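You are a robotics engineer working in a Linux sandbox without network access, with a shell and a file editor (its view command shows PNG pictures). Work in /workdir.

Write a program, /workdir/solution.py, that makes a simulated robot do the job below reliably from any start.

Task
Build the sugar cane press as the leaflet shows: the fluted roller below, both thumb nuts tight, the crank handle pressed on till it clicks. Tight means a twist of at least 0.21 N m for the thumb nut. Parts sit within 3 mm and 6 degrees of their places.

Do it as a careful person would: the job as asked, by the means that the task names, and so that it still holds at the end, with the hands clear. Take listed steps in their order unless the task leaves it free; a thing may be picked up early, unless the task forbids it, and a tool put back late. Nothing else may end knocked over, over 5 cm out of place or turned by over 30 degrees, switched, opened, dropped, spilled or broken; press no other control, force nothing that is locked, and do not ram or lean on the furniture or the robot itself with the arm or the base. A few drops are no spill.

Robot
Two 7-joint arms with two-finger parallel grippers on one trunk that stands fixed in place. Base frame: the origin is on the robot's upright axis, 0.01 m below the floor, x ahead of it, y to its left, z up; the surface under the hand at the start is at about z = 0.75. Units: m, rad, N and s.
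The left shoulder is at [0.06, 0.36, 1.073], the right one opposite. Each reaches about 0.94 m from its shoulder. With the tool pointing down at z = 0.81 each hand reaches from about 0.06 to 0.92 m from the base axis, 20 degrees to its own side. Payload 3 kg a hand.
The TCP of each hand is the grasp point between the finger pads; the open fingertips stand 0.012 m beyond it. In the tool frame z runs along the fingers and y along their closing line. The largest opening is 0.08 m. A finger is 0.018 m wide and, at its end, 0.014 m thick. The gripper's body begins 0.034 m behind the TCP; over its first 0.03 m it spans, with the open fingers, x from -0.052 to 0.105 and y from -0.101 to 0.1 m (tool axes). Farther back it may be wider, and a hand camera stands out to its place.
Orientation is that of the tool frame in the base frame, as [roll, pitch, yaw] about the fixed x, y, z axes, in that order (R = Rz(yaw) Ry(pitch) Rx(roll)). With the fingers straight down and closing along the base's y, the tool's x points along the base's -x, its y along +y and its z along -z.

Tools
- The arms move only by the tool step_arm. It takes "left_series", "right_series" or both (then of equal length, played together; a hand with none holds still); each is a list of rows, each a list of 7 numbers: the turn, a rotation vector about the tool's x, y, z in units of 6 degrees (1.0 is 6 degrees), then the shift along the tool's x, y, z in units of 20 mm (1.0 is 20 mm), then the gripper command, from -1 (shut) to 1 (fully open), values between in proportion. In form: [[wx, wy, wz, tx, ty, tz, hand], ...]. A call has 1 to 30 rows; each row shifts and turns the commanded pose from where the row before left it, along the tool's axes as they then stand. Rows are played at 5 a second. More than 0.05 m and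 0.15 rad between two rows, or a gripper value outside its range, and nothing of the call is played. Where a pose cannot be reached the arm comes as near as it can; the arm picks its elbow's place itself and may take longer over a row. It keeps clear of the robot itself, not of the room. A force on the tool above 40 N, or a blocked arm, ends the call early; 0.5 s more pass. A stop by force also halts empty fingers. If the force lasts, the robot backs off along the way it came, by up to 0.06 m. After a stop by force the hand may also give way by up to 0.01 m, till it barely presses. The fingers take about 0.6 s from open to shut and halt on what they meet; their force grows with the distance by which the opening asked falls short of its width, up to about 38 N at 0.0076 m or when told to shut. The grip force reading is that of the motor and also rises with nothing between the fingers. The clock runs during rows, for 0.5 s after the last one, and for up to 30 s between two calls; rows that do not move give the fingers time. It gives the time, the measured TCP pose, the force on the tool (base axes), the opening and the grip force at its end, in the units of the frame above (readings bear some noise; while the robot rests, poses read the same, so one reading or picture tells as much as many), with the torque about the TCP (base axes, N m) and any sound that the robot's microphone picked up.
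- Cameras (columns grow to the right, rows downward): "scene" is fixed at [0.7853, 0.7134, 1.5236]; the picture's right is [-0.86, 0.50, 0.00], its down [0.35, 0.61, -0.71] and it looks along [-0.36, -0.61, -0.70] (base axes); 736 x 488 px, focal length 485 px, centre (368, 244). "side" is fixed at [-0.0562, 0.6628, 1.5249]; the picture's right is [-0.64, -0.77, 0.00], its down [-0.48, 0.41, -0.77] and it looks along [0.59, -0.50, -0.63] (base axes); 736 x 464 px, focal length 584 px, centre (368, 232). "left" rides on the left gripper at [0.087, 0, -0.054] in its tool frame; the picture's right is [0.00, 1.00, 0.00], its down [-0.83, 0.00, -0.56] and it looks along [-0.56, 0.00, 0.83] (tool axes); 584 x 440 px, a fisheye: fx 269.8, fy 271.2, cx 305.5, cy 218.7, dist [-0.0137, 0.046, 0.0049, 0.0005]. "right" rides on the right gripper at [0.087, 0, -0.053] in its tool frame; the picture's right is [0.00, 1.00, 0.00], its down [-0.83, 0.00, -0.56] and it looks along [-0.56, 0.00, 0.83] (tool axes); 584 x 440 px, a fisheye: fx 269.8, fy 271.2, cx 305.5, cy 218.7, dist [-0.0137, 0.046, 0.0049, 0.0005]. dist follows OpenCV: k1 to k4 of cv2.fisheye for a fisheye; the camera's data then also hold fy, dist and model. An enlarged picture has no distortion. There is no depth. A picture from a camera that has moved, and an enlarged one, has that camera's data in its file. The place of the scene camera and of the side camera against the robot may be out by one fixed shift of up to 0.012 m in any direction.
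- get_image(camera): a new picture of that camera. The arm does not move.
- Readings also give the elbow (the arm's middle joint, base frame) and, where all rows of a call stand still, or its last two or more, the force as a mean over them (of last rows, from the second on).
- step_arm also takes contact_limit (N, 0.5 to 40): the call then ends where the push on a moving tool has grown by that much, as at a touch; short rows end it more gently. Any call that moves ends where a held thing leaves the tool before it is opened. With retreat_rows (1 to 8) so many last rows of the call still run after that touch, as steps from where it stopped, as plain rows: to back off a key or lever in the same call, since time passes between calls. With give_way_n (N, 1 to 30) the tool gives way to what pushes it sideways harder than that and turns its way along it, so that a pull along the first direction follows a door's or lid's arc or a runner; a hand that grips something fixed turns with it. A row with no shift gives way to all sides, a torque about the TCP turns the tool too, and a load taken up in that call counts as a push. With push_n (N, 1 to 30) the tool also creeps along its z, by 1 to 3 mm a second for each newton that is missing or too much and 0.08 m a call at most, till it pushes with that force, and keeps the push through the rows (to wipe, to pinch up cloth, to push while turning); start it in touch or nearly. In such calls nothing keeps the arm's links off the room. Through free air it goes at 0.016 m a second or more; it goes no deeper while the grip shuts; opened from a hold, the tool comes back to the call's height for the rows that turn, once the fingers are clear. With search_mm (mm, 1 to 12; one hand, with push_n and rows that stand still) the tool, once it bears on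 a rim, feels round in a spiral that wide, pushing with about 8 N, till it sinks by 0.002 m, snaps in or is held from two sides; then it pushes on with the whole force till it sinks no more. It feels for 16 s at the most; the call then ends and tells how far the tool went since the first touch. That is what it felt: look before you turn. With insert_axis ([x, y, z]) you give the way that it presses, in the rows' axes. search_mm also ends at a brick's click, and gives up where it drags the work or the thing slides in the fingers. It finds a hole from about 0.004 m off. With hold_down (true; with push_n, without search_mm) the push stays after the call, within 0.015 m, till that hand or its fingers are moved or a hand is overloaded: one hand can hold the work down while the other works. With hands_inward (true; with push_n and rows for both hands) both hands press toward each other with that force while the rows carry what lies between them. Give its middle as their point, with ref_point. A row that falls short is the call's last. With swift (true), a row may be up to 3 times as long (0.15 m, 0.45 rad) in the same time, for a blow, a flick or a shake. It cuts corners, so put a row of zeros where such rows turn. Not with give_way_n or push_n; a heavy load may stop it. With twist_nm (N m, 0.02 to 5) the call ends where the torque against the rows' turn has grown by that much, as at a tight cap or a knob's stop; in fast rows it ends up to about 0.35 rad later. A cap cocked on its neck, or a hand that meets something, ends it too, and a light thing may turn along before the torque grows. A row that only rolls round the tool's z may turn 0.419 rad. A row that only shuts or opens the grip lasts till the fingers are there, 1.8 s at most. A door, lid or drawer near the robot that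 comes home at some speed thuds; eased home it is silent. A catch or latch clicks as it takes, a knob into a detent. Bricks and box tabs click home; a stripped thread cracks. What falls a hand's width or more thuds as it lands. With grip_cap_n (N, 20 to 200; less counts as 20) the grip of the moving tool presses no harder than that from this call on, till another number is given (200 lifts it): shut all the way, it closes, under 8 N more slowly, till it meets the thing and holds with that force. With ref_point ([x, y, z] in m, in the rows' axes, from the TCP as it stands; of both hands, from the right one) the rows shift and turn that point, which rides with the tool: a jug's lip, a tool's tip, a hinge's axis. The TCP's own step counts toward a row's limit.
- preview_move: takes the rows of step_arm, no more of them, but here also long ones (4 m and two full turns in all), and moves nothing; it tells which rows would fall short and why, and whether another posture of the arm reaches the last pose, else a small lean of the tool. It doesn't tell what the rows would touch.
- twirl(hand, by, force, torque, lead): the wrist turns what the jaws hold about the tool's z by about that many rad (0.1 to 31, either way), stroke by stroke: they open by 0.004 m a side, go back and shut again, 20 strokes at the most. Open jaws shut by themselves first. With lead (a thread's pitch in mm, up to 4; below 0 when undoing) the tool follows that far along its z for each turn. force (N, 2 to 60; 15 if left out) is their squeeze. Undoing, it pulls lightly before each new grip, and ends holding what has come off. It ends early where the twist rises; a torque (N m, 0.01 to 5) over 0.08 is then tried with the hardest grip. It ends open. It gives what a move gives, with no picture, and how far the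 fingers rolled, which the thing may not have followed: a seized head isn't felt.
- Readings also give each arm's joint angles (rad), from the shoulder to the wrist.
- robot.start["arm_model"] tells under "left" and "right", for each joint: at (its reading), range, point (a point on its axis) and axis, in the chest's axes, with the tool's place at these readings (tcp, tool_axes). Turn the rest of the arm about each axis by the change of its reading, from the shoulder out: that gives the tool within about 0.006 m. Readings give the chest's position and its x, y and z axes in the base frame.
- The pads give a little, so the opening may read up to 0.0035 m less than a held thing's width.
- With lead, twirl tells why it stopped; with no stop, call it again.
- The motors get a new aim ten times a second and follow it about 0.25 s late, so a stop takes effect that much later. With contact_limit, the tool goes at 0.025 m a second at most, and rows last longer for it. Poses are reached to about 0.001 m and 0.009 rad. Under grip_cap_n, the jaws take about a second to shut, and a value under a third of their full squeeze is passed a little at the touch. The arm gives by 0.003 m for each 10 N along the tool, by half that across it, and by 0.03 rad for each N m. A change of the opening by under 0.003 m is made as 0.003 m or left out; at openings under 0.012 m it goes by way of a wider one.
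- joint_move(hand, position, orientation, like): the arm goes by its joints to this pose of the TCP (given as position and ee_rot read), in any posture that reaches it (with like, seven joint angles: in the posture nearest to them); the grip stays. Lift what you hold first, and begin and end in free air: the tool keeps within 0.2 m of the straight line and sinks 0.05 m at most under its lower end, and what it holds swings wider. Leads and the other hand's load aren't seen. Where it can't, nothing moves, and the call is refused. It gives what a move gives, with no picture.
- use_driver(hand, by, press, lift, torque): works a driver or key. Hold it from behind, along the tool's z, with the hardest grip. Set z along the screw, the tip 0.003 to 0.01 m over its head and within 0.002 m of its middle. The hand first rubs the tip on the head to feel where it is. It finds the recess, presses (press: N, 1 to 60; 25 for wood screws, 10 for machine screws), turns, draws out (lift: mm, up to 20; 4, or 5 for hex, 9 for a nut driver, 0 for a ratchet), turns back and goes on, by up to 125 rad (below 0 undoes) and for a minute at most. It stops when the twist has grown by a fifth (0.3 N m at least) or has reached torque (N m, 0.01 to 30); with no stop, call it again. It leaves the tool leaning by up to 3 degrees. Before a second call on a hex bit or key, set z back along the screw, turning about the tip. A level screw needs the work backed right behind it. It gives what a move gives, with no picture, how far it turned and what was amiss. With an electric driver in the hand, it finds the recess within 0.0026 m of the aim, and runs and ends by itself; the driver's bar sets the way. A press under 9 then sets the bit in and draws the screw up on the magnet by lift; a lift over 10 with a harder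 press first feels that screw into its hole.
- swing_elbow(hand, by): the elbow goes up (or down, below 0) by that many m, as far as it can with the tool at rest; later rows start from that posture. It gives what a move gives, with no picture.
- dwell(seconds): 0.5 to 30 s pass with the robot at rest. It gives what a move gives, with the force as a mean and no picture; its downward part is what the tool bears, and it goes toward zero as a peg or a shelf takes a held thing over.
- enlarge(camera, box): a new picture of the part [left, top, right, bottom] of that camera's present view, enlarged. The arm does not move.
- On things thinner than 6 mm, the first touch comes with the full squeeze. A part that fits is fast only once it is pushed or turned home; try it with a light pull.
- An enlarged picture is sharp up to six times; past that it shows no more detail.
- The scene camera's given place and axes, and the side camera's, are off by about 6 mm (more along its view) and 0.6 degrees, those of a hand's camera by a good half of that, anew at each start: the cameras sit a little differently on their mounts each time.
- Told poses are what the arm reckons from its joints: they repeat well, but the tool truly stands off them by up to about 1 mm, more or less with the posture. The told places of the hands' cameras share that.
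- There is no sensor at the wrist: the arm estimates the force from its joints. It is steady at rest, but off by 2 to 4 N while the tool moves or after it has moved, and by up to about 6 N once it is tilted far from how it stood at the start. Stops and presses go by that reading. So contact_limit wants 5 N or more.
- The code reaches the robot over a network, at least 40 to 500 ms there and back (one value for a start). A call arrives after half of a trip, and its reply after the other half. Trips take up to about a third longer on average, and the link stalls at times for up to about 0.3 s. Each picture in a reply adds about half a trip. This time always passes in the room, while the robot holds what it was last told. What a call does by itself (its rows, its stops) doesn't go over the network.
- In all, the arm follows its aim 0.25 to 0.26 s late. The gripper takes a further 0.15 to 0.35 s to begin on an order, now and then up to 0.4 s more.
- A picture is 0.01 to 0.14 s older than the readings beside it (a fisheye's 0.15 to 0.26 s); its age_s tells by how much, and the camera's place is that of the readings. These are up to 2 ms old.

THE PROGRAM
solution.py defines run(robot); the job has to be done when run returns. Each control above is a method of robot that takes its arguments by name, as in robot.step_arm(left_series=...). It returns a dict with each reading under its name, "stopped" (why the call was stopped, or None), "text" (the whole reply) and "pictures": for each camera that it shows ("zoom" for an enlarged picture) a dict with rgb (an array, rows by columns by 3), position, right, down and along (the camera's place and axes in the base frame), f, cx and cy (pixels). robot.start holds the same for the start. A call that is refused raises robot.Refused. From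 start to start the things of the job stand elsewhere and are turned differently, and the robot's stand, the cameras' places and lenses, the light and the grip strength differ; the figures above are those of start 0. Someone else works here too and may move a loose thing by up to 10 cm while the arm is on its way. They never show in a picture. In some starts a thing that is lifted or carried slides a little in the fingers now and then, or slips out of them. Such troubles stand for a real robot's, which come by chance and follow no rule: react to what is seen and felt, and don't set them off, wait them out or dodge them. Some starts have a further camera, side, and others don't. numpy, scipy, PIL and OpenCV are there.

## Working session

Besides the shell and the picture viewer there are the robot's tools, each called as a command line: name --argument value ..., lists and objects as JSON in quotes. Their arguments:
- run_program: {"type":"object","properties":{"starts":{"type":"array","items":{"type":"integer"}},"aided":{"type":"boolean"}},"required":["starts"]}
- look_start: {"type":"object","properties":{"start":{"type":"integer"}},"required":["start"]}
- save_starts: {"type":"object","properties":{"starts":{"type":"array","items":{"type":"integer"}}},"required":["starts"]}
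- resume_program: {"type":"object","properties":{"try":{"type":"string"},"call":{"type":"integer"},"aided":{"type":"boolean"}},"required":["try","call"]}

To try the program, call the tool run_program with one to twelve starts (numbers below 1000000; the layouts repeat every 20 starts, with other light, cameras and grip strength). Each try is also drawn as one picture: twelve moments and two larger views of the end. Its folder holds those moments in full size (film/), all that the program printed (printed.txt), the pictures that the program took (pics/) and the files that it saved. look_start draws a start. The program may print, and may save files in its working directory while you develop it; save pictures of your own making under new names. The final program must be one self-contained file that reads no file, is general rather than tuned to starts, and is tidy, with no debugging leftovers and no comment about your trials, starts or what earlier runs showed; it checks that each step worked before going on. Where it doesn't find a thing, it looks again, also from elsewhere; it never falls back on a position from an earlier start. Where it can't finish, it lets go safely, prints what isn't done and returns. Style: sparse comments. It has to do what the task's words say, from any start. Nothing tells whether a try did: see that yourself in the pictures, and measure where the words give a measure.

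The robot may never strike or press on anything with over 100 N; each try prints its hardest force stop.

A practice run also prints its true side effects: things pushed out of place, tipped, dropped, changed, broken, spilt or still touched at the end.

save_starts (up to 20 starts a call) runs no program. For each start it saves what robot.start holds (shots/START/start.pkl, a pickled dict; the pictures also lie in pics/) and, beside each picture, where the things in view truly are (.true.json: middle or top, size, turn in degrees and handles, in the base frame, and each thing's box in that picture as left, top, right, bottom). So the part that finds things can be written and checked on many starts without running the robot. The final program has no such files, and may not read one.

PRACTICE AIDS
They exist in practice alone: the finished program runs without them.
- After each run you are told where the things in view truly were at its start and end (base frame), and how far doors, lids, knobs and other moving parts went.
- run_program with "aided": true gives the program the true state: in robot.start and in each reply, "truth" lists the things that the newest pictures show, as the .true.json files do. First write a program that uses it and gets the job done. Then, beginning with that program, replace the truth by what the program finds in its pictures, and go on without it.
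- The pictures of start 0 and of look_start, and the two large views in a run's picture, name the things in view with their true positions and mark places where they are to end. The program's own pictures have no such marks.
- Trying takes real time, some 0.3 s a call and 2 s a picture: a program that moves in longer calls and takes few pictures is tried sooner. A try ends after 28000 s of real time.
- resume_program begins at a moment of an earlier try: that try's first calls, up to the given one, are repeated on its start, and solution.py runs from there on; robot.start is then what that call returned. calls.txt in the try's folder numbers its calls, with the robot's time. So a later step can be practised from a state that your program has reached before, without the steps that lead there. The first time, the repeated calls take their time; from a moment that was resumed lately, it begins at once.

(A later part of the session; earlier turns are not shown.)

View /workdir/pics/m_scene_0.png

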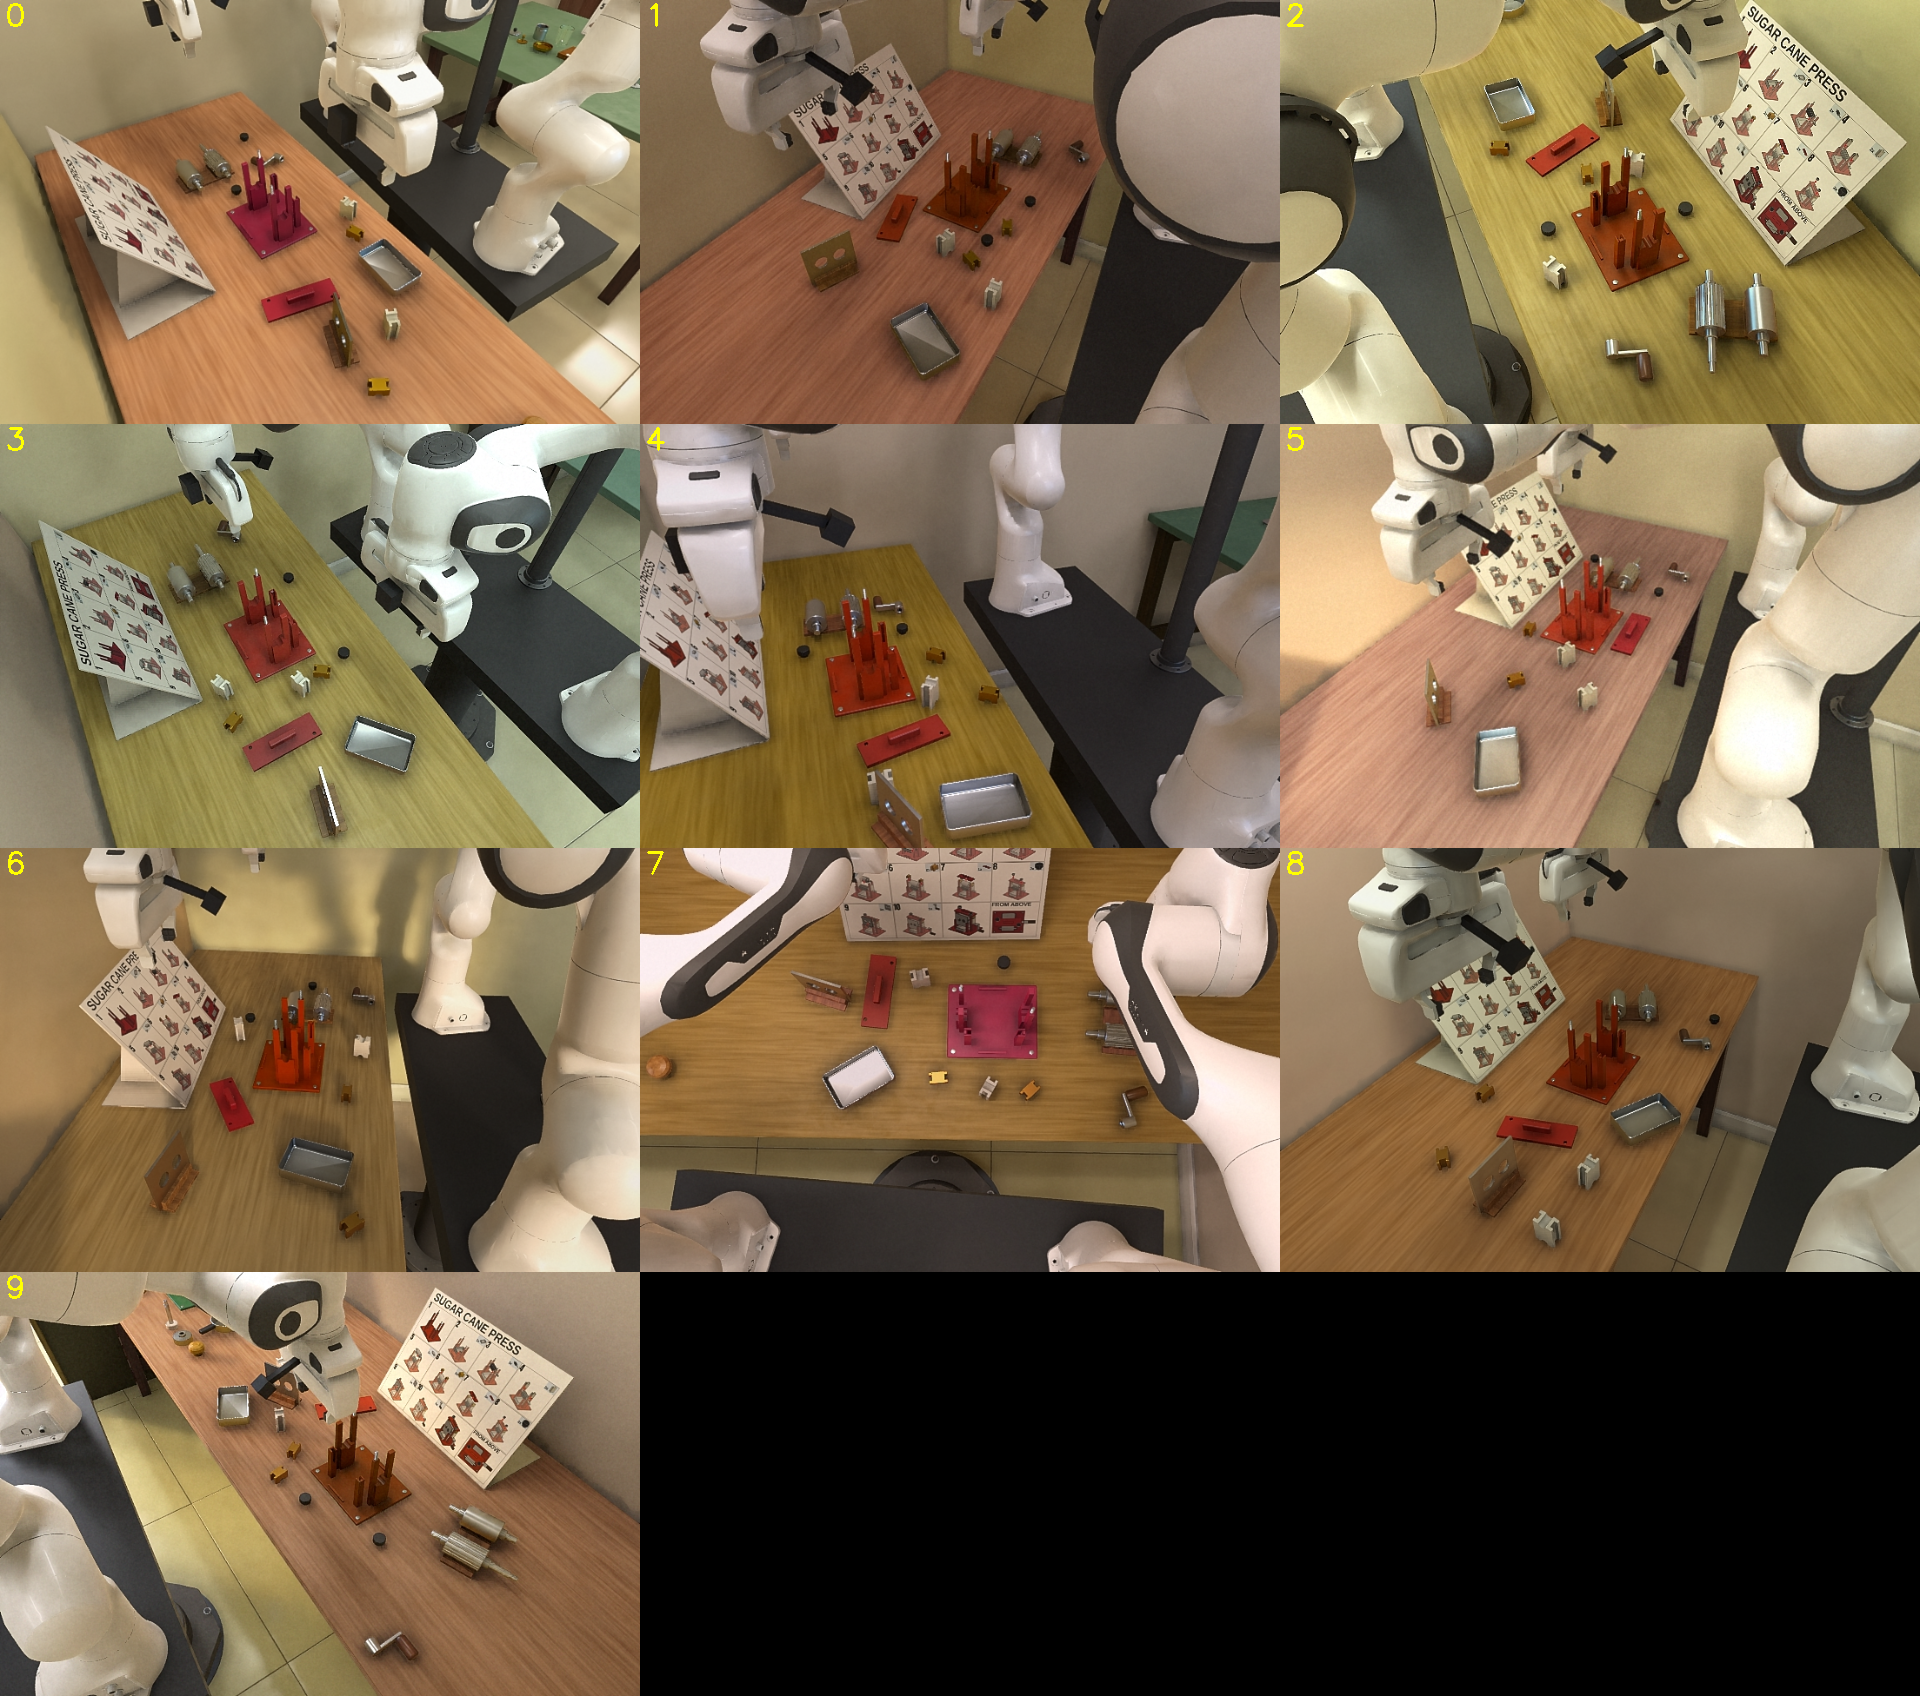

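View /workdir/pics/m_scene_1.png

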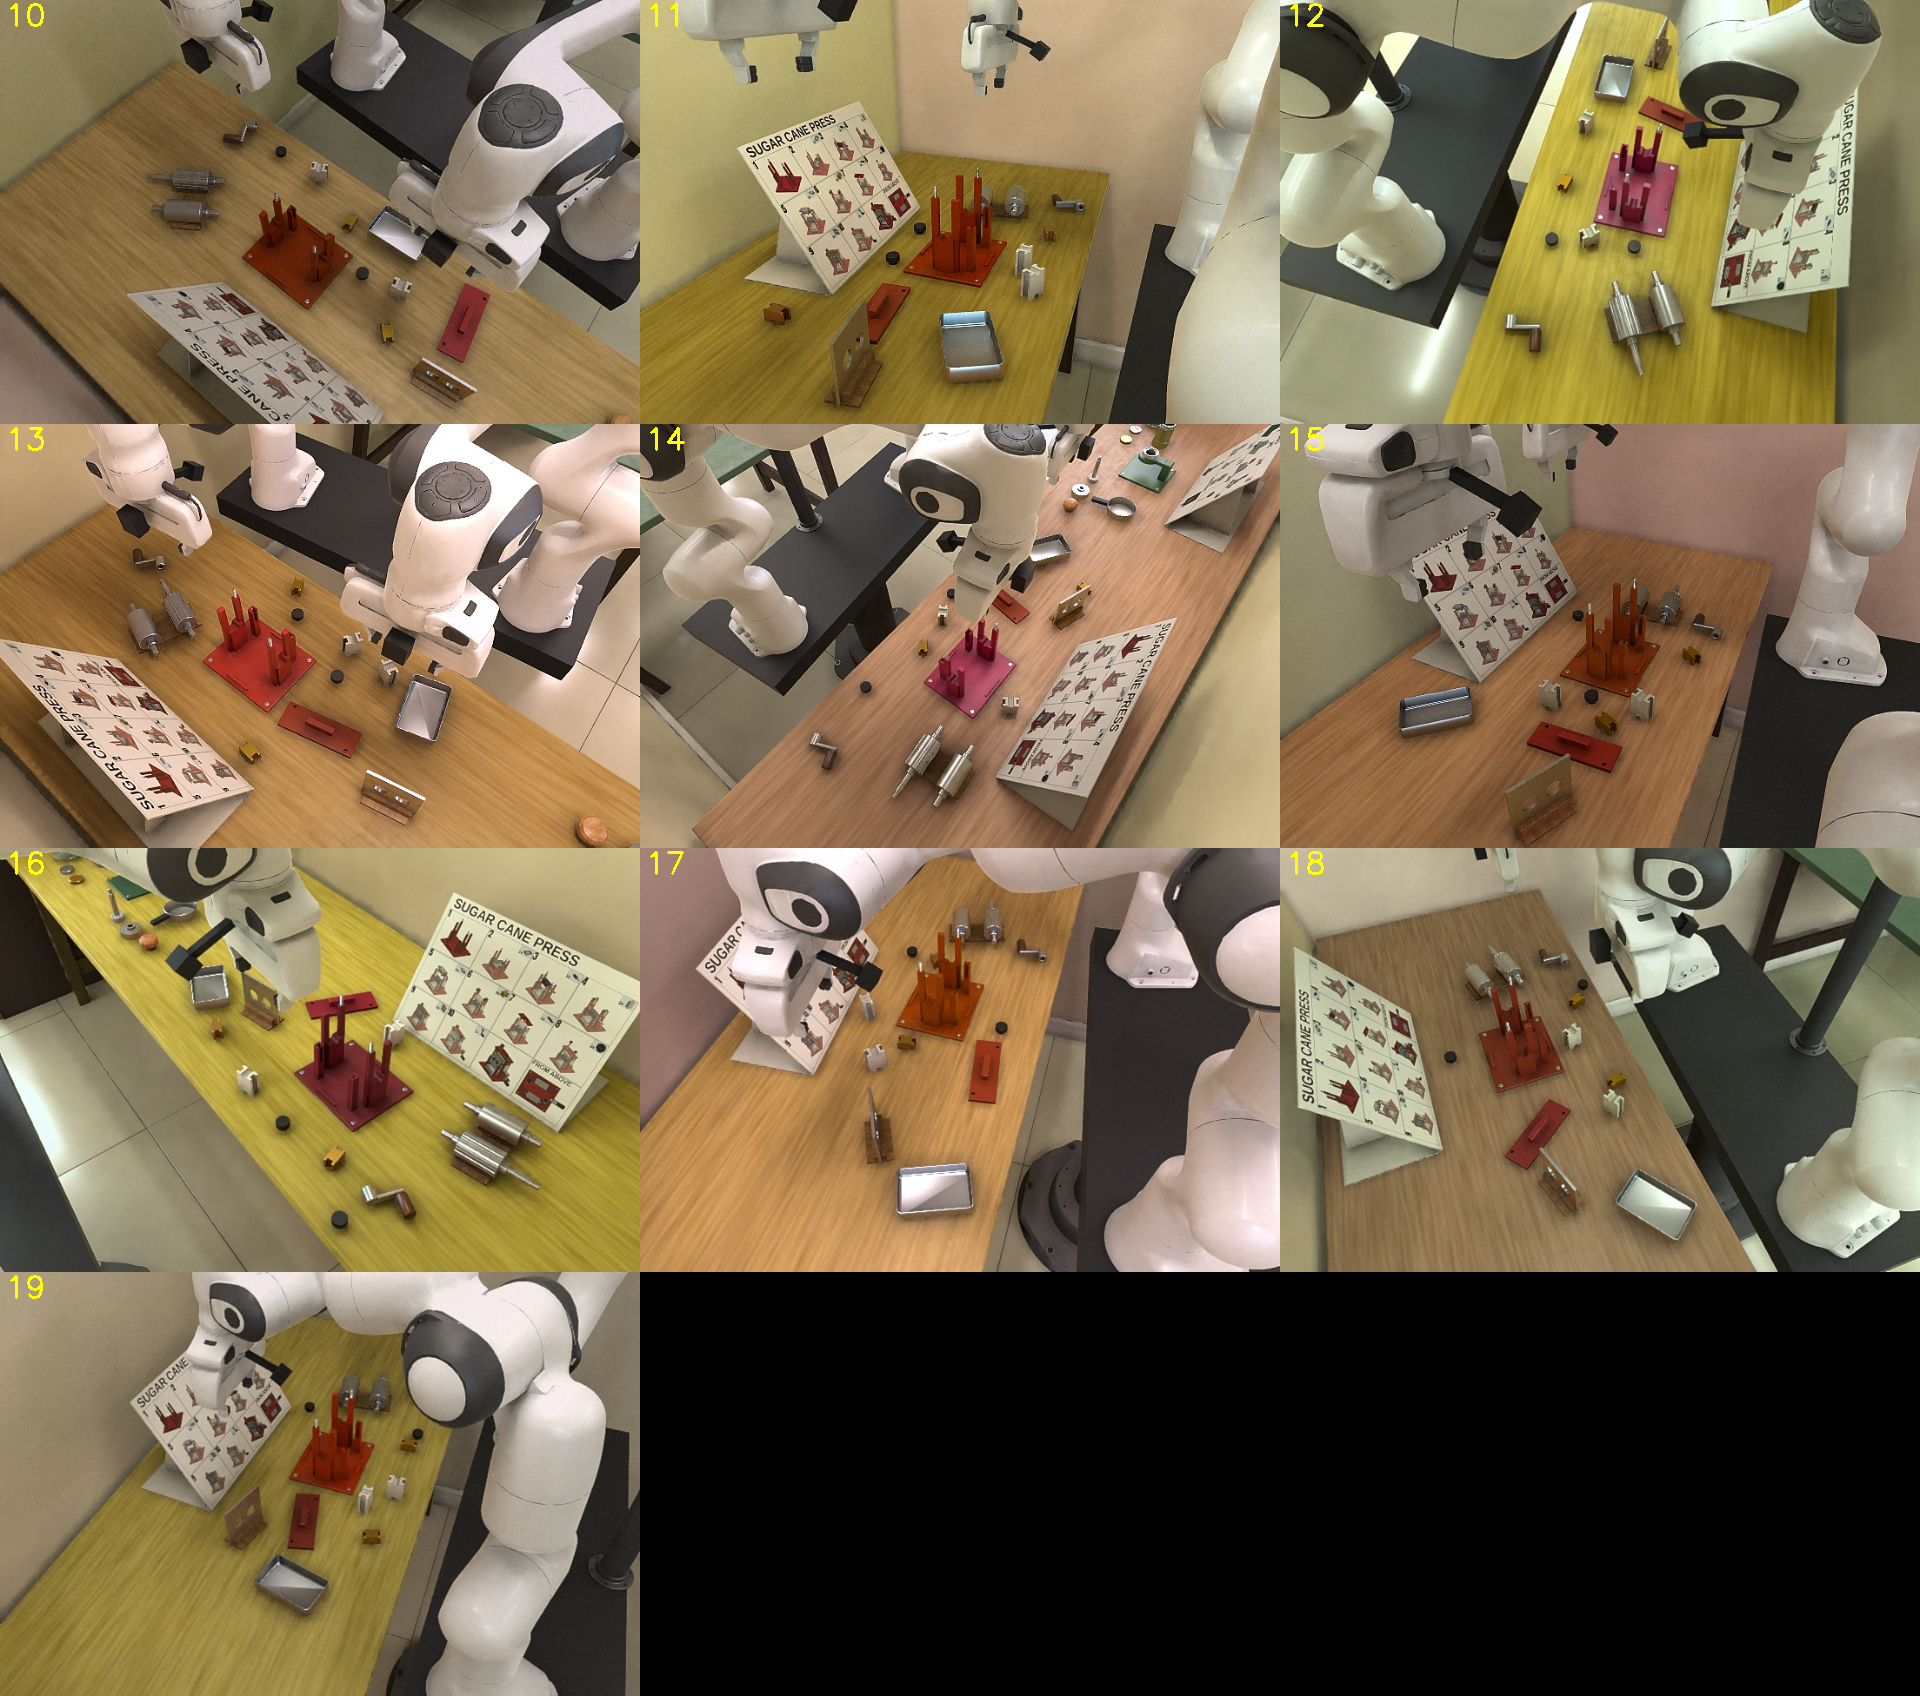

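```bash
cd /workdir; for n in "crank handle" "fluted" "smooth" "feed plate" "juice pan" "top bridge" "leaflet"; do grep "$n" starts.txt | sed 's/\] \[[^]]*\]/]/' | awk '{printf "%s;", $0} END {print ""}' | sed "s/ *$n[a-z ]*//g; s/cane press//g; s/ [09]0* \[0.7[^]]*\]//g" | sed "s/^/$n: /"; done; grep == starts.txt | cut -c1-110; awk '{print $1,$2}' starts.txt | grep -v == | sort | uniq -c
```

```text
crank handle: [0.415, -0.225, 0.762] 25.0;[0.308, -0.542, 0.743] -23.0;[0.395, -0.334, 0.752] -16.0;[0.434, -0.615, 0.756] -41.0;[0.398, -0.403, 0.76] -4.0;[0.319, -0.394, 0.757] 1.0;[0.272, -0.442, 0.757] -7.0;[0.363, -0.426, 0.751] 20.0;[0.421, -0.338, 0.758] 31.0;[0.48, -0.588, 0.746] 3.0;[0.427, -0.43, 0.75] 33.0;[0.376, -0.523, 0.748] 26.0;[0.35, -0.463, 0.749] 16.0;[0.435, -0.48, 0.745] -40.0;[0.386, -0.557, 0.761] 17.0;[0.29, -0.372, 0.747] 0.0;[0.601, -0.415, 0.748] -19.0;[0.325, -0.352, 0.747] 10.0;[0.342, -0.492, 0.762] 0.0;[0.347, -0.457, 0.75] 8.0;
fluted: [0.557, -0.274, 0.781] -180.0;[0.44, -0.473, 0.763] 173.0;[0.547, -0.32, 0.772] 149.0;[0.55, -0.503, 0.775] 171.0;[0.495, -0.385, 0.78] 172.0;[0.452, -0.3, 0.776] 175.0;[0.397, -0.353, 0.777] 170.0;[0.505, -0.412, 0.77] 173.0;[0.595, -0.415, 0.778] -159.0;[0.729, -0.52, 0.765] -162.0;[0.617, -0.404, 0.769] -148.0;[0.491, -0.45, 0.767] -171.0;[0.543, -0.399, 0.769] -155.0;[0.518, -0.309, 0.764] 149.0;[0.594, -0.461, 0.781] 173.0;[0.395, -0.41, 0.767] 176.0;[0.789, -0.462, 0.768] -171.0;[0.441, -0.432, 0.766] -175.0;[0.48, -0.483, 0.782] -169.0;[0.452, -0.403, 0.77] -176.0;
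smooth: [0.639, -0.247, 0.781] -177.0;[0.524, -0.456, 0.763] 177.0;[0.631, -0.34, 0.772] 152.0;[0.635, -0.49, 0.775] 174.0;[0.579, -0.369, 0.78] 175.0;[0.535, -0.281, 0.776] 178.0;[0.482, -0.341, 0.777] 173.0;[0.589, -0.395, 0.77] 177.0;[0.662, -0.361, 0.778] -156.0;[0.799, -0.47, 0.765] -159.0;[0.672, -0.339, 0.769] -144.0;[0.567, -0.411, 0.767] -168.0;[0.606, -0.341, 0.769] -152.0;[0.601, -0.329, 0.764] 152.0;[0.679, -0.446, 0.781] 176.0;[0.478, -0.389, 0.767] 179.0;[0.866, -0.424, 0.768] -168.0;[0.52, -0.398, 0.766] -172.0;[0.556, -0.442, 0.782] -166.0;[0.531, -0.37, 0.77] -172.0;
feed plate: [0.539, 0.38, 0.806] -105.0;[0.681, 0.129, 0.787] -118.0;[0.57, 0.231, 0.796] -101.0;[0.635, 0.182, 0.8] -108.0;[0.501, 0.25, 0.804] -66.0;[0.672, 0.336, 0.801] -53.0;[0.653, 0.265, 0.801] -104.0;[0.555, 0.228, 0.795] -103.0;[0.566, 0.272, 0.802] -91.0;[0.63, 0.134, 0.79] -61.0;[0.574, 0.302, 0.794] -78.0;[0.499, 0.225, 0.792] -78.0;[0.442, 0.334, 0.793] -95.0;[0.628, 0.293, 0.789] -84.0;[0.716, 0.092, 0.805] -115.0;[0.42, 0.225, 0.791] -119.0;[0.683, 0.117, 0.792] -77.0;[0.553, 0.259, 0.791] -68.0;[0.507, 0.177, 0.806] -69.0;[0.582, 0.168, 0.794] -105.0;
juice pan: [0.348, 0.279, 0.764] 4.0;[0.428, 0.194, 0.745] -123.0;[0.366, 0.317, 0.754] -178.0;[0.476, 0.138, 0.758] 35.0;[0.37, 0.241, 0.762] 83.0;[0.477, 0.406, 0.759] -147.0;[0.392, 0.21, 0.759] -106.0;[0.379, 0.14, 0.753] 35.0;[0.409, -0.016, 0.76] -31.0;[0.495, 0.165, 0.748] -23.0;[0.374, 0.048, 0.752] 7.0;[0.379, 0.1, 0.75] 31.0;[0.353, 0.212, 0.751] 4.0;[0.431, 0.267, 0.747] 100.0;[0.564, 0.278, 0.763] 140.0;[0.706, 0.112, 0.749] -51.0;[0.631, 0.268, 0.75] -23.0;[0.426, 0.341, 0.749] 106.0;[0.35, 0.264, 0.764] -142.0;[0.43, 0.269, 0.752] -102.0;
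top bridge: [0.559, 0.25, 0.763] 171.0;[0.651, -0.082, 0.744] -77.0;[0.439, 0.154, 0.753] 22.0;[0.636, 0.015, 0.757] -4.0;[0.457, 0.062, 0.761] 11.0;[0.366, -0.064, 0.758] 89.0;[0.595, 0.039, 0.758] -62.0;[0.57, 0.121, 0.752] 178.0;[0.592, 0.119, 0.759] 18.0;[0.759, 0.015, 0.747] -17.0;[0.435, 0.268, 0.751] 15.0;[0.559, 0.07, 0.749] -80.0;[0.52, 0.143, 0.75] -13.0;[0.578, 0.112, 0.746] 97.0;[0.539, 0.043, 0.762] 164.0;[0.435, 0.082, 0.748] -1.0;[0.851, 0.038, 0.749] -22.0;[0.38, 0.055, 0.748] 94.0;[0.518, 0.038, 0.763] 41.0;[0.475, 0.093, 0.751] 106.0;
leaflet:    [0.826, -0.058, 0.882] -84.0;   [0.807, -0.041, 0.873] -84.0;   [0.811, -0.384, 0.876] -95.0;   [0.799, -0.215, 0.881] -86.0;   [0.753, -0.175, 0.877] -93.0;   [0.786, -0.151, 0.878] -90.0;   [0.791, 0.002, 0.871] -85.0;   [0.913, -0.134, 0.879] -86.0;   [0.798, 0.06, 0.87] -85.0;   [0.784, -0.134, 0.868] -83.0;   [0.792, -0.096, 0.87] -90.0;   [0.807, -0.146, 0.865] -98.0;   [0.865, -0.193, 0.882] -93.0;   [0.768, -0.215, 0.868] -94.0;   [0.822, -0.075, 0.867] -92.0;   [0.77, -0.072, 0.871] -92.0;
== 0 ['scene', 'right', 'left', 'side'] [0.4949, 0.3464, 1.1722] [0.5977, -0.1543, 1.1715] [((488, 736, 3), 48
== 1 ['scene', 'right', 'left', 'side'] [0.5871, 0.1824, 1.1598] [0.4959, -0.2399, 1.141] [((488, 736, 3), 493
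== 2 ['scene', 'right', 'left', 'side'] [0.613, 0.2741, 1.0757] [0.5161, -0.151, 1.153] [((488, 736, 3), 670.4
== 3 ['scene', 'right', 'left', 'side'] [0.4061, 0.061, 1.0751] [0.5543, -0.2738, 1.1174] [((488, 736, 3), 506
== 4 ['scene', 'right', 'left', 'side'] [0.6178, 0.209, 1.1533] [0.5749, -0.3557, 1.1715] [((488, 736, 3), 549
== 5 ['scene', 'right', 'left', 'side'] [0.5452, 0.319, 1.118] [0.5379, -0.0741, 1.1261] [((488, 736, 3), 487.
== 6 ['scene', 'right', 'left', 'side'] [0.635, 0.1245, 1.1633] [0.5528, -0.3294, 1.1722] [((488, 736, 3), 485
== 7 ['scene', 'right', 'left', 'side'] [0.6396, 0.1517, 1.107] [0.5689, -0.3413, 1.0766] [((488, 736, 3), 609
== 8 ['scene', 'right', 'left', 'side'] [0.5484, 0.2673, 1.1754] [0.6552, -0.1641, 1.1204] [((488, 736, 3), 51
== 9 ['scene', 'right', 'left', 'side'] [0.5728, 0.1486, 1.1229] [0.5213, -0.2446, 1.0617] [((488, 736, 3), 53
== 10 ['scene', 'right', 'left', 'side'] [0.5224, 0.1807, 1.1128] [0.5354, -0.2665, 1.1453] [((488, 736, 3), 5
== 11 ['scene', 'right', 'left', 'side'] [0.5715, 0.2121, 1.1612] [0.4851, -0.2405, 1.0779] [((488, 736, 3), 5
== 12 ['scene', 'right', 'left', 'side'] [0.6388, 0.2221, 1.1273] [0.6578, -0.2351, 1.117] [((488, 736, 3), 55
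== 13 ['scene', 'right', 'left', 'side'] [0.5319, 0.2207, 1.0691] [0.5546, -0.2087, 1.0739] [((488, 736, 3), 5
== 14 ['scene', 'right', 'left', 'side'] [0.5655, 0.2278, 1.0911] [0.6283, -0.2223, 1.1615] [((488, 736, 3), 4
== 15 ['scene', 'right', 'left', 'side'] [0.4866, 0.2448, 1.1577] [0.5821, -0.2067, 1.1297] [((488, 736, 3), 5
== 16 ['scene', 'right', 'left', 'side'] [0.619, 0.124, 1.1361] [0.4958, -0.2459, 1.1618] [((488, 736, 3), 640
== 17 ['scene', 'right', 'left', 'side'] [0.6153, 0.2323, 1.0645] [0.4789, -0.26, 1.0931] [((488, 736, 3), 552
== 18 ['scene', 'right', 'left', 'side'] [0.3347, 0.0307, 1.1335] [0.4445, -0.4026, 1.0852] [((488, 736, 3), 5
== 19 ['scene', 'right', 'left', 'side'] [0.5837, 0.1341, 1.0854] [0.5199, -0.3569, 1.0809] [((488, 736, 3), 6
     16 cane press
     20 crank handle
     20 feed plate
     20 fluted roller
     20 juice pan
      1 palm knob
     20 plate rest
     15 roller rest
     40 short block
     20 smooth roller
     40 tall block
     40 thumb nut
     20 top bridge
```

```bash
cd /workdir; cat > lib0.py <<'E'
import numpy as np, cv2, pickle, time
from scipy.spatial.transform import Rotation as Rot

DOWN = np.diag([-1.0, 1.0, -1.0])
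def Rz(a): return Rot.from_euler('z', a).as_matrix()
def Ry(a): return Rot.from_euler('y', a).as_matrix()
def Rx(a): return Rot.from_euler('x', a).as_matrix()

class Bot:
    def __init__(s, robot):
        s.r = robot; s.last = robot.start; s.grip = {'left': 1.0, 'right': 1.0}; s.shots = []
    def pose(s, h):
        return np.array(s.last[h + '_position'], float), Rot.from_euler('xyz', s.last[h + '_ee_rot']).as_matrix()
    def move(s, h, p, R=None, grip=None, step=0.04, turn=0.14, **kw):
        p0, R0 = s.pose(h)
        R = R0 if R is None else R
        if grip is not None: s.grip[h] = grip
        rv = Rot.from_matrix(R0.T @ R).as_rotvec()
        n = int(max(1, np.ceil(np.linalg.norm(p - p0) / step), np.ceil(np.linalg.norm(rv) / turn)))
        rows = []; Rc = R0
        for i in range(n):
            rows.append([*(rv / n / np.radians(6)), *(Rc.T @ (np.array(p) - p0) / n / 0.02), s.grip[h]])
            Rc = Rc @ Rot.from_rotvec(rv / n).as_matrix()
        for i in range(0, n, 30):
            s.last = s.r.step_arm(**{h + '_series': [list(map(float, r)) for r in rows[i:i + 30]]}, **kw)
            if s.last['stopped']: print('stopped', s.last['stopped']); break
        q, Q = s.pose(h)
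        print('move', h, np.round(p, 4), 'err', np.round(q - p, 4), np.round(Rot.from_matrix(R.T @ Q).as_rotvec(), 4), list(s.last['pictures']))
        return s.last
    def shot(s, cam, name, box=None):
        r = s.r.get_image(camera=cam) if box is None else s.r.enlarge(camera=cam, box=[int(b) for b in box])
        p = dict(r['pictures'][cam if box is None else 'zoom'])
        p.update(name=name, cam=cam, box=box, reading={k: v for k, v in r.items() if k != 'pictures'})
        s.shots.append(p)
        cv2.imwrite(name + '.png', p['rgb'][..., ::-1])
        return p
E
cat lib0.py > solution.py; cat >> solution.py <<'E'
def run(robot):
    b = Bot(robot)
    r = b.move('right', np.array([0.60, -0.08, 1.10]), Ry(-0.45) @ DOWN)
    print(r['text']); print(r.keys())
    p = b.shot('right', 'leaf_full')
    print(p['reading'])
    p = b.shot('right', 'leaf_z', [150, 100, 460, 340])
    print({k: v for k, v in p.items() if k != 'rgb'}, p['rgb'].shape)
    p = b.shot('right', 'leaf_z2', [250, 150, 350, 250])
    print({k: v for k, v in p.items() if k not in ('rgb','reading')}, p['rgb'].shape)
    p = b.shot('right', 'leaf_z3', [0, 0, 584, 440])
    print({k: v for k, v in p.items() if k not in ('rgb','reading')}, p['rgb'].shape)
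    p = b.shot('side', 'side_z', [360, 160, 520, 300])
    print({k: v for k, v in p.items() if k not in ('rgb','reading')}, p['rgb'].shape)
    pickle.dump(b.shots, open('shots.pkl', 'wb'))
E
```

```text
(no output)
```

run_program --starts '[0]' --aided true

```text
start 0: the program ran to its end; ended at 2 s after 6 calls; force stops 0; side effects: none; picture: runs/002_start0/film.png
truly, at the start (base frame, m): juice pan middle [0.348, 0.279, 0.764], turned 4.0 degrees; fluted roller middle [0.557, -0.274, 0.781], turned -180.0 degrees; smooth roller middle [0.639, -0.247, 0.781], turned -177.0 degrees; tall block middle [0.331, 0.085, 0.776], turned -156.0 degrees; short block middle [0.356, 0.153, 0.761], turned 25.0 degrees; tall block middle [0.438, 0.405, 0.776], turned 157.0 degrees; short block middle [0.528, 0.49, 0.761], turned 61.0 degrees; top bridge middle [0.559, 0.25, 0.763], turned 171.0 degrees; feed plate middle [0.539, 0.38, 0.806], turned -105.0 degrees; thumb nut middle [0.428, -0.368, 0.76], turned -51.0 degrees; thumb nut middle [0.545, -0.143, 0.76], turned -168.0 degrees; crank handle middle [0.415, -0.225, 0.762], turned 25.0 degrees; cane press leaflet middle [0.826, -0.058, 0.882], turned -84.0 degrees; plate rest middle [0.539, 0.38, 0.762], turned -105.0 degrees; roller rest middle [0.597, -0.252, 0.756], turned -84.0 degrees
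truly, at the end (base frame, m): juice pan middle [0.348, 0.279, 0.764], turned 4.0 degrees; fluted roller middle [0.557, -0.274, 0.781], turned -180.0 degrees; smooth roller middle [0.639, -0.247, 0.781], turned -177.0 degrees; tall block middle [0.331, 0.085, 0.776], turned -156.0 degrees; short block middle [0.356, 0.153, 0.761], turned 25.0 degrees; tall block middle [0.438, 0.405, 0.776], turned 157.0 degrees; short block middle [0.528, 0.49, 0.761], turned 61.0 degrees; top bridge middle [0.559, 0.25, 0.763], turned 171.0 degrees; feed plate middle [0.539, 0.38, 0.806], turned -105.0 degrees; thumb nut middle [0.428, -0.368, 0.76], turned -51.0 degrees; thumb nut middle [0.545, -0.143, 0.76], turned -168.0 degrees; crank handle middle [0.415, -0.225, 0.762], turned 25.0 degrees; cane press leaflet middle [0.826, -0.058, 0.882], turned -84.0 degrees; roller rest middle [0.597, -0.252, 0.756], turned -84.0 degrees; plate rest middle [0.539, 0.38, 0.762], turned -105.0 degrees
, 0.153, 0.761], 'size': [0.022, 0.038, 0.024], 'yaw': 25.0, 'tilt': 0, 'foot_top_z': [0.75, 0.773]}, {'name': 'tall block', 'centre': [0.438, 0.405, 0.776], 'size': [0.022, 0.038, 0.053], 'yaw': 157.0, 'tilt': 0, 'foot_top_z': [0.75, 0.803]}, {'name': 'short block', 'centre': [0.528, 0.49, 0.761], 'size': [0.022, 0.038, 0.024], 'yaw': 61.0, 'tilt': 0, 'foot_top_z': [0.75, 0.773]}, {'name': 'top bridge', 'centre': [0.559, 0.25, 0.763], 'size': [0.16, 0.056, 0.026], 'yaw': 171.0, 'tilt': 0, 'foot_top_z': [0.75, 0.776]}, {'name': 'feed plate', 'centre': [0.539, 0.38, 0.806], 'size': [0.104, 0.005, 0.1], 'yaw': -105.0, 'tilt': 0, 'foot_top_z': [0.756, 0.856]}, {'name': 'thumb nut', 'centre': [0.428, -0.368, 0.76], 'size': [0.028, 0.028, 0.02], 'yaw': -51.0, 'tilt': 0, 'foot_top_z': [0.75, 0.77]},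 {'name': 'thumb nut', 'centre': [0.545, -0.143, 0.76], 'size': [0.028, 0.028, 0.02], 'yaw': -168.0, 'tilt': 0, 'foot_top_z': [0.75, 0.77]}, {'name': 'crank handle', 'centre': [0.415, -0.225, 0.762], 'size': [0.074, 0.024, 0.07], 'yaw': 25.0, 'tilt': 90, 'foot_top_z': [0.749, 0.774]}, {'name': 'cane press leaflet', 'centre': [0.826, -0.058, 0.882], 'size': [0.42, 0.193, 0.265], 'yaw': -84.0, 'tilt': 0, 'foot_top_z': [0.75, 1.015]}, {'name': 'roller rest', 'centre': [0.597, -0.252, 0.756], 'size': [0.07, 0.15, 0.013], 'yaw': -84.0, 'tilt': 0, 'foot_top_z': [0.75, 0.763]}, {'name': 'plate rest', 'centre': [0.539, 0.38, 0.762], 'size': [0.09, 0.05, 0.024], 'yaw': -105.0, 'tilt': 0, 'foot_top_z': [0.75, 0.774]}]}} (584, 584, 3)
{'position': array([ 0.4988, -0.079 ,  1.1096]), 'right': array([ 0.e+00,  1.e+00, -3.e-04]), 'down': array([4.985e-01, 2.000e-04, 8.669e-01]), 'along': array([ 8.669e-01, -2.000e-04, -4.985e-01]), 'f': 1520.5, 'cx': 324.5, 'cy': 402.1, 'age_s': 0.172, 'name': 'leaf_z2', 'cam': 'right', 'box': [250, 150, 350, 250]} (584, 584, 3)
{'position': array([ 0.4988, -0.079 ,  1.1096]), 'right': array([-2.e-04,  1.e+00, -2.e-04]), 'down': array([4.985e-01, 3.000e-04, 8.669e-01]), 'along': array([ 0.8669,  0.    , -0.4985]), 'f': 136.2, 'cx': 291.8, 'cy': 291.8, 'age_s': 0.168, 'name': 'leaf_z3', 'cam': 'right', 'box': [0, 0, 584, 440]} (584, 584, 3)
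{'position': array([-0.0562,  0.6628,  1.5249]), 'right': array([-0.6425, -0.7663,  0.    ]), 'down': array([-0.485 ,  0.4066, -0.7742]), 'along': array([ 0.5933, -0.4974, -0.6329]), 'f': 1936.3, 'cx': 129.4, 'cy': 238.6, 'age_s': 0.045, 'name': 'side_z', 'cam': 'side', 'box': [360, 160, 520, 300]} (464, 736, 3)
```

```bash
cd /workdir; ls -R runs/002_start0 | head -60; cut -c1-300 runs/002_start0/printed.txt | head -40; cat runs/002_start0/calls.txt | cut -c1-200
```

```text
runs/002_start0:
calls.txt
film
film.png
leaf_full.png
leaf_z.png
leaf_z2.png
leaf_z3.png
pics
printed.txt
shots.pkl
side_z.png
solution.py

runs/002_start0/film:
00_0s.png
01_0s.png
02_0s.png
03_0s.png
04_0s.png
05_0s.png
06_2s.png
07_2s.png
08_2s.png
09_2s.png
10_2s.png
11_2s.png

runs/002_start0/pics:
000_left.json
000_left.png
000_right.json
000_right.png
000_scene.json
000_scene.png
000_side.json
000_side.png
002_right.json
002_right.png
003_zoom.json
003_zoom.png
004_zoom.json
004_zoom.png
005_zoom.json
005_zoom.png
006_zoom.json
006_zoom.png
move right [ 0.6  -0.08  1.1 ] err [-0.0001  0.0002 -0.0001] [0.0003 0.002  0.0014] []
time_s: 1.4
left_position: [0.4948, 0.3463, 1.1722]
left_ee_rot: [-3.142, 0.0, 3.142]
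left_wrist_force: [-0.4, 0.0, -0.3]
left_moment: [0.02, -0.16, -0.02]
left_width: 0.08
left_finger_force: 0.0
left_joint angles: [0.077, -0.394, -0.04, 2.22, -0.016, 1.316, 0.045]
left_elbow: [0.015, 0.3668, 1.396]
right_position: [0.5999, -0.0798, 1.0999]
right_ee_rot: [-3.142, 0.448, 3.14]
right_wrist_force: [-0.4, -2.0, 2.4]
right_moment: [0.09, -0.01, 0.08]
right_width: 0.08
right_finger_force: 0.0
right_joint angles: [0.353, -0.009, 0.157, 2.133, -0.356, 0.653, 0.756]
right_elbow: [0.129, -0.3211, 1.3902]
right joints allow a turn about the tool's z of: [1.222, -4.363]
chest position: [-0.0001, -0.0, 1.0731]
chest axes: [[1.0, 0.0, 0.0001], [0.0, 1.0, 0.0], [-0.0001, 0.0, 1.0]]
dict_keys(['stopped', 'text', 'time_s', 'left_position', 'left_ee_rot', 'left_wrist_force', 'left_moment', 'left_width', 'left_finger_force', 'left_joint angles', 'left_elbow', 'right_position', 'right_ee_rot', 'right_wrist_force', 'right_moment', 'right_width', 'right_finger_force', 'right_joint an
{'stopped': None, 'text': 'taken', 'taken': '', 'truth': [{'name': 'juice pan', 'centre': [0.348, 0.279, 0.764], 'size': [0.082, 0.13, 0.028], 'yaw': 4.0, 'tilt': 0, 'foot_top_z': [0.75, 0.778]}, {'name': 'fluted roller', 'centre': [0.557, -0.274, 0.781], 'size': [0.047, 0.047, 0.187], 'yaw': -180.0
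{'position': array([ 0.4988, -0.0789,  1.1096]), 'right': array([ 5.e-04,  1.e+00, -4.e-04]), 'down': array([4.984e-01, 1.000e-04, 8.670e-01]), 'along': array([ 8.670e-01, -7.000e-04, -4.984e-01]), 'f': 418.8, 'cx': 293.1, 'cy': 289.1, 'age_s': 0.176, 'name': 'leaf_z', 'cam': 'right', 'box': [150, 1
{'position': array([ 0.4988, -0.079 ,  1.1096]), 'right': array([ 0.e+00,  1.e+00, -3.e-04]), 'down': array([4.985e-01, 2.000e-04, 8.669e-01]), 'along': array([ 8.669e-01, -2.000e-04, -4.985e-01]), 'f': 1520.5, 'cx': 324.5, 'cy': 402.1, 'age_s': 0.172, 'name': 'leaf_z2', 'cam': 'right', 'box': [250,
{'position': array([ 0.4988, -0.079 ,  1.1096]), 'right': array([-2.e-04,  1.e+00, -2.e-04]), 'down': array([4.985e-01, 3.000e-04, 8.669e-01]), 'along': array([ 0.8669,  0.    , -0.4985]), 'f': 136.2, 'cx': 291.8, 'cy': 291.8, 'age_s': 0.168, 'name': 'leaf_z3', 'cam': 'right', 'box': [0, 0, 584, 440
{'position': array([-0.0562,  0.6628,  1.5249]), 'right': array([-0.6425, -0.7663,  0.    ]), 'down': array([-0.485 ,  0.4066, -0.7742]), 'along': array([ 0.5933, -0.4974, -0.6329]), 'f': 1936.3, 'cx': 129.4, 'cy': 238.6, 'age_s': 0.045, 'name': 'side_z', 'cam': 'side', 'box': [360, 160, 520, 300]} 
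1 1.4 s step_arm
2 1.5 s get_image
3 1.6 s enlarge
4 1.7 s enlarge
5 1.8 s enlarge
6 2.0 s enlarge
```

View /workdir/runs/002_start0/film.png

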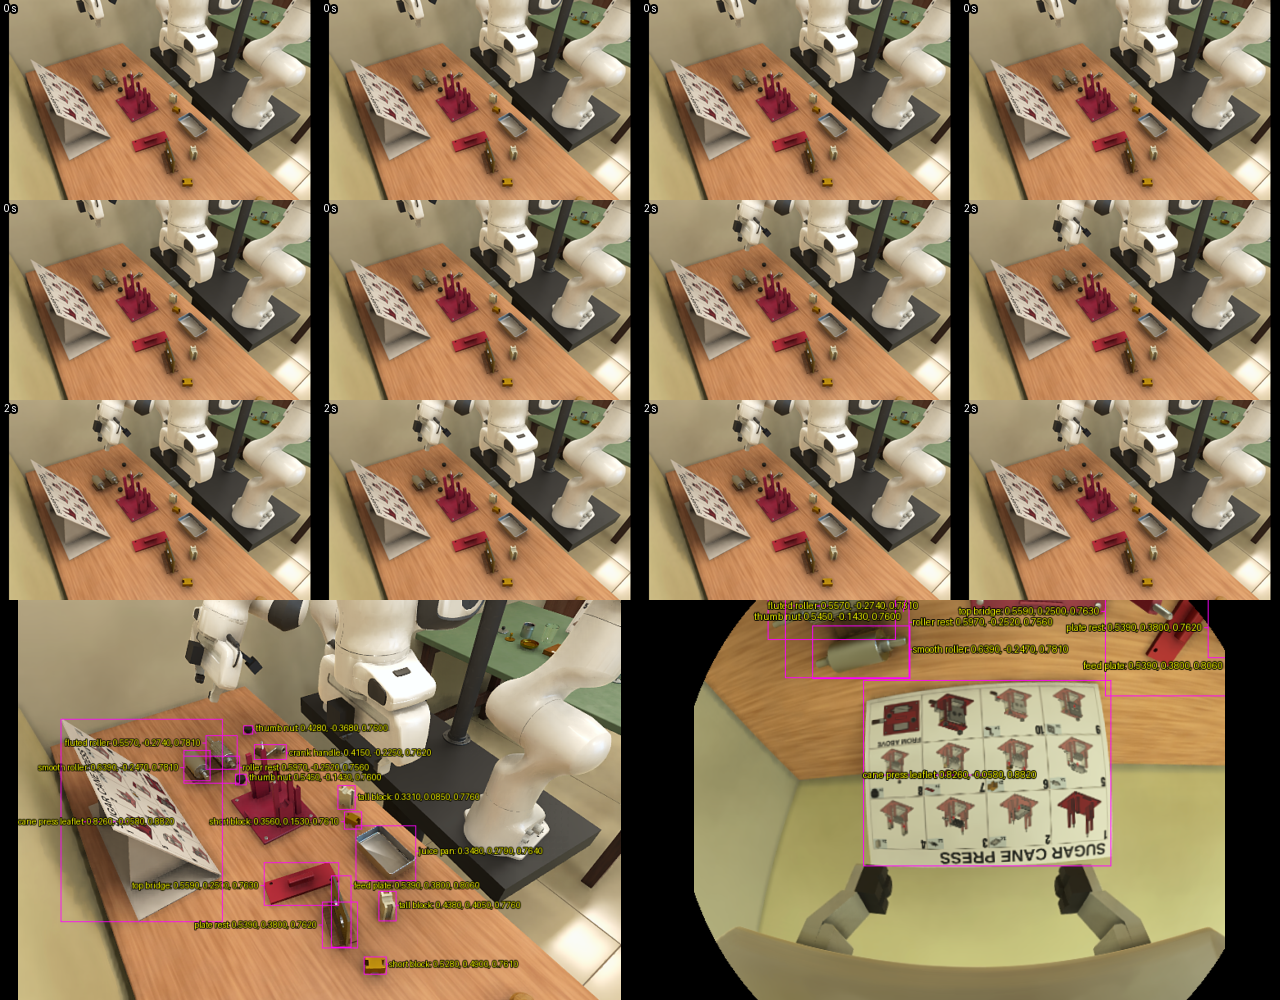

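```bash
cd /workdir; cat >> lib0.py <<'E'

def project(p, X):
    X = np.atleast_2d(X) - p['position']
    x, y, z = X @ p['right'], X @ p['down'], X @ p['along']
    if p.get('model') == 'fisheye':
        r = np.hypot(x, y); th = np.arctan2(r, z); k = p['dist']
        s = th * (1 + k[0] * th**2 + k[1] * th**4 + k[2] * th**6 + k[3] * th**8) / np.maximum(r, 1e-12)
        return np.stack([p['f'] * x * s + p['cx'], p['fy'] * y * s + p['cy']], -1)
    return np.stack([p['f'] * x / z + p['cx'], p.get('fy', p['f']) * y / z + p['cy']], -1)

CAM_P = np.array([0.087, 0, -0.0535]); CAM_A = np.array([-0.565, 0, 0.825])
def camnow(b, h):
    p, R = b.pose(h); c = dict(b.r.start['pictures'][h])
    c.update(position=p + R @ CAM_P, right=R[:, 1], down=R @ [-0.825, 0, -0.565], along=R @ CAM_A)
    return c
def zoom_at(b, h, X, rad, name):
    c = camnow(b, h); u = project(c, np.array(X))[0]; k = c['f'] * rad / np.linalg.norm(np.array(X) - c['position'])
    return b.shot(h, name, [max(0,u[0] - k), max(0,u[1] - k), min(584,u[0] + k), min(440,u[1] + k)])
def view(b, h, X, dist, yaw, lean, off=0.0):
    # camera looks at X; lean: angle of the line of sight from the vertical; off: angle of X off the optical axis
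    R = Rz(yaw) @ Ry(np.radians(34.4) - lean - off) @ DOWN
    d = Rz(yaw) @ np.array([np.sin(lean), 0, -np.cos(lean)])
    return b.move(h, np.array(X) - dist * d - R @ CAM_P, R)
E
cat lib0.py > solution.py; cat >> solution.py <<'E'
def run(robot):
    b = Bot(robot)
    r = b.move('right', np.array([0.60, -0.08, 1.10]), Ry(-0.45) @ DOWN)
    for j in range(3):
        for i in range(4):
            x = 420 - i * 66; y = 235 - j * 57
            b.shot('right', f'leaf_{j*4+i:02d}', [x - 40, y - 40, x + 40, y + 40])
    F = [0.487, -0.012, 0.81]
    r = np.radians
    for i, (yaw, lean, off) in enumerate([(0, 0, 20), (0, 40, 10), (60, 45, 10), (90, 55, 0), (130, 40, 10), (90, 15, 15)]):
        view(b, 'right', F, 0.33, r(yaw), r(lean), r(off))
        zoom_at(b, 'right', F, 0.125, f'frame_{i}')
        b.shot('right', f'framefull_{i}')
    pickle.dump(b.shots, open('shots.pkl', 'wb'))
E
```

```text
(no output)
```

run_program --starts '[0]' --aided true

```text
start 0: the program ran to its end; ended at 15 s after 31 calls; force stops 0; side effects: none; picture: runs/003_start0/film.png
truly, at the start (base frame, m): juice pan middle [0.348, 0.279, 0.764], turned 4.0 degrees; fluted roller middle [0.557, -0.274, 0.781], turned -180.0 degrees; smooth roller middle [0.639, -0.247, 0.781], turned -177.0 degrees; tall block middle [0.331, 0.085, 0.776], turned -156.0 degrees; short block middle [0.356, 0.153, 0.761], turned 25.0 degrees; tall block middle [0.438, 0.405, 0.776], turned 157.0 degrees; short block middle [0.528, 0.49, 0.761], turned 61.0 degrees; top bridge middle [0.559, 0.25, 0.763], turned 171.0 degrees; feed plate middle [0.539, 0.38, 0.806], turned -105.0 degrees; thumb nut middle [0.428, -0.368, 0.76], turned -51.0 degrees; thumb nut middle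 [0.545, -0.143, 0.76], turned -168.0 degrees; crank handle middle [0.415, -0.225, 0.762], turned 25.0 degrees; cane press leaflet middle [0.826, -0.058, 0.882], turned -84.0 degrees; plate rest middle [0.539, 0.38, 0.762], turned -105.0 degrees; roller rest middle [0.597, -0.252, 0.756], turned -84.0 degrees
truly, at the end (base frame, m): juice pan middle [0.348, 0.279, 0.764], turned 4.0 degrees; fluted roller middle [0.557, -0.274, 0.781], turned -180.0 degrees; smooth roller middle [0.639, -0.247, 0.781], turned -177.0 degrees; tall block middle [0.331, 0.085, 0.776], turned -156.0 degrees; short block middle [0.356, 0.153, 0.761], turned 25.0 degrees; tall block middle [0.438, 0.405, 0.776], turned 157.0 degrees; short block middle [0.528, 0.49, 0.761], turned 61.0 degrees; top bridge middle [0.559, 0.25, 0.763], turned 171.0 degrees; feed plate middle [0.539, 0.38, 0.806], turned -105.0 degrees; thumb nut middle [0.428, -0.368, 0.76], turned -51.0 degrees; thumb nut middle [0.545, -0.143, 0.76], turned -168.0 degrees; crank handle middle [0.415, -0.225, 0.762], turned 25.0 degrees; roller rest middle [0.597, -0.252, 0.756], turned -84.0 degrees; cane press leaflet middle [0.826, -0.058, 0.882], turned -84.0 degrees; plate rest middle [0.539, 0.38, 0.762], turned -105.0 degrees
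move right [ 0.6  -0.08  1.1 ] err [-0.0002  0.      0.0003] [ 0.002 -0.002  0.005] []
move right [ 0.558  -0.012   1.0665] err [-0.0009 -0.0005 -0.0002] [ 0.0037  0.0017 -0.0083] []
move right [ 0.3731 -0.012   1.0347] err [ 0.0006  0.0011 -0.0009] [-0.0001  0.0003  0.0054] []
move right [ 0.4205 -0.1273  1.0239] err [0.     0.0006 0.0002] [-0.0046 -0.0035 -0.0079] []
move right [ 0.487  -0.1821  0.9798] err [-0.0005 -0.0017  0.0011] [ 0.005  -0.0005  0.0011] []
move right [ 0.5602 -0.0993  1.0347] err [ 0.0007  0.0004 -0.001 ] [-0.0052  0.0013  0.0051] []
move right [ 0.487  -0.0148  1.0687] err [-0.0002 -0.0002  0.0001] [-0.0006 -0.0018  0.0022] []
```

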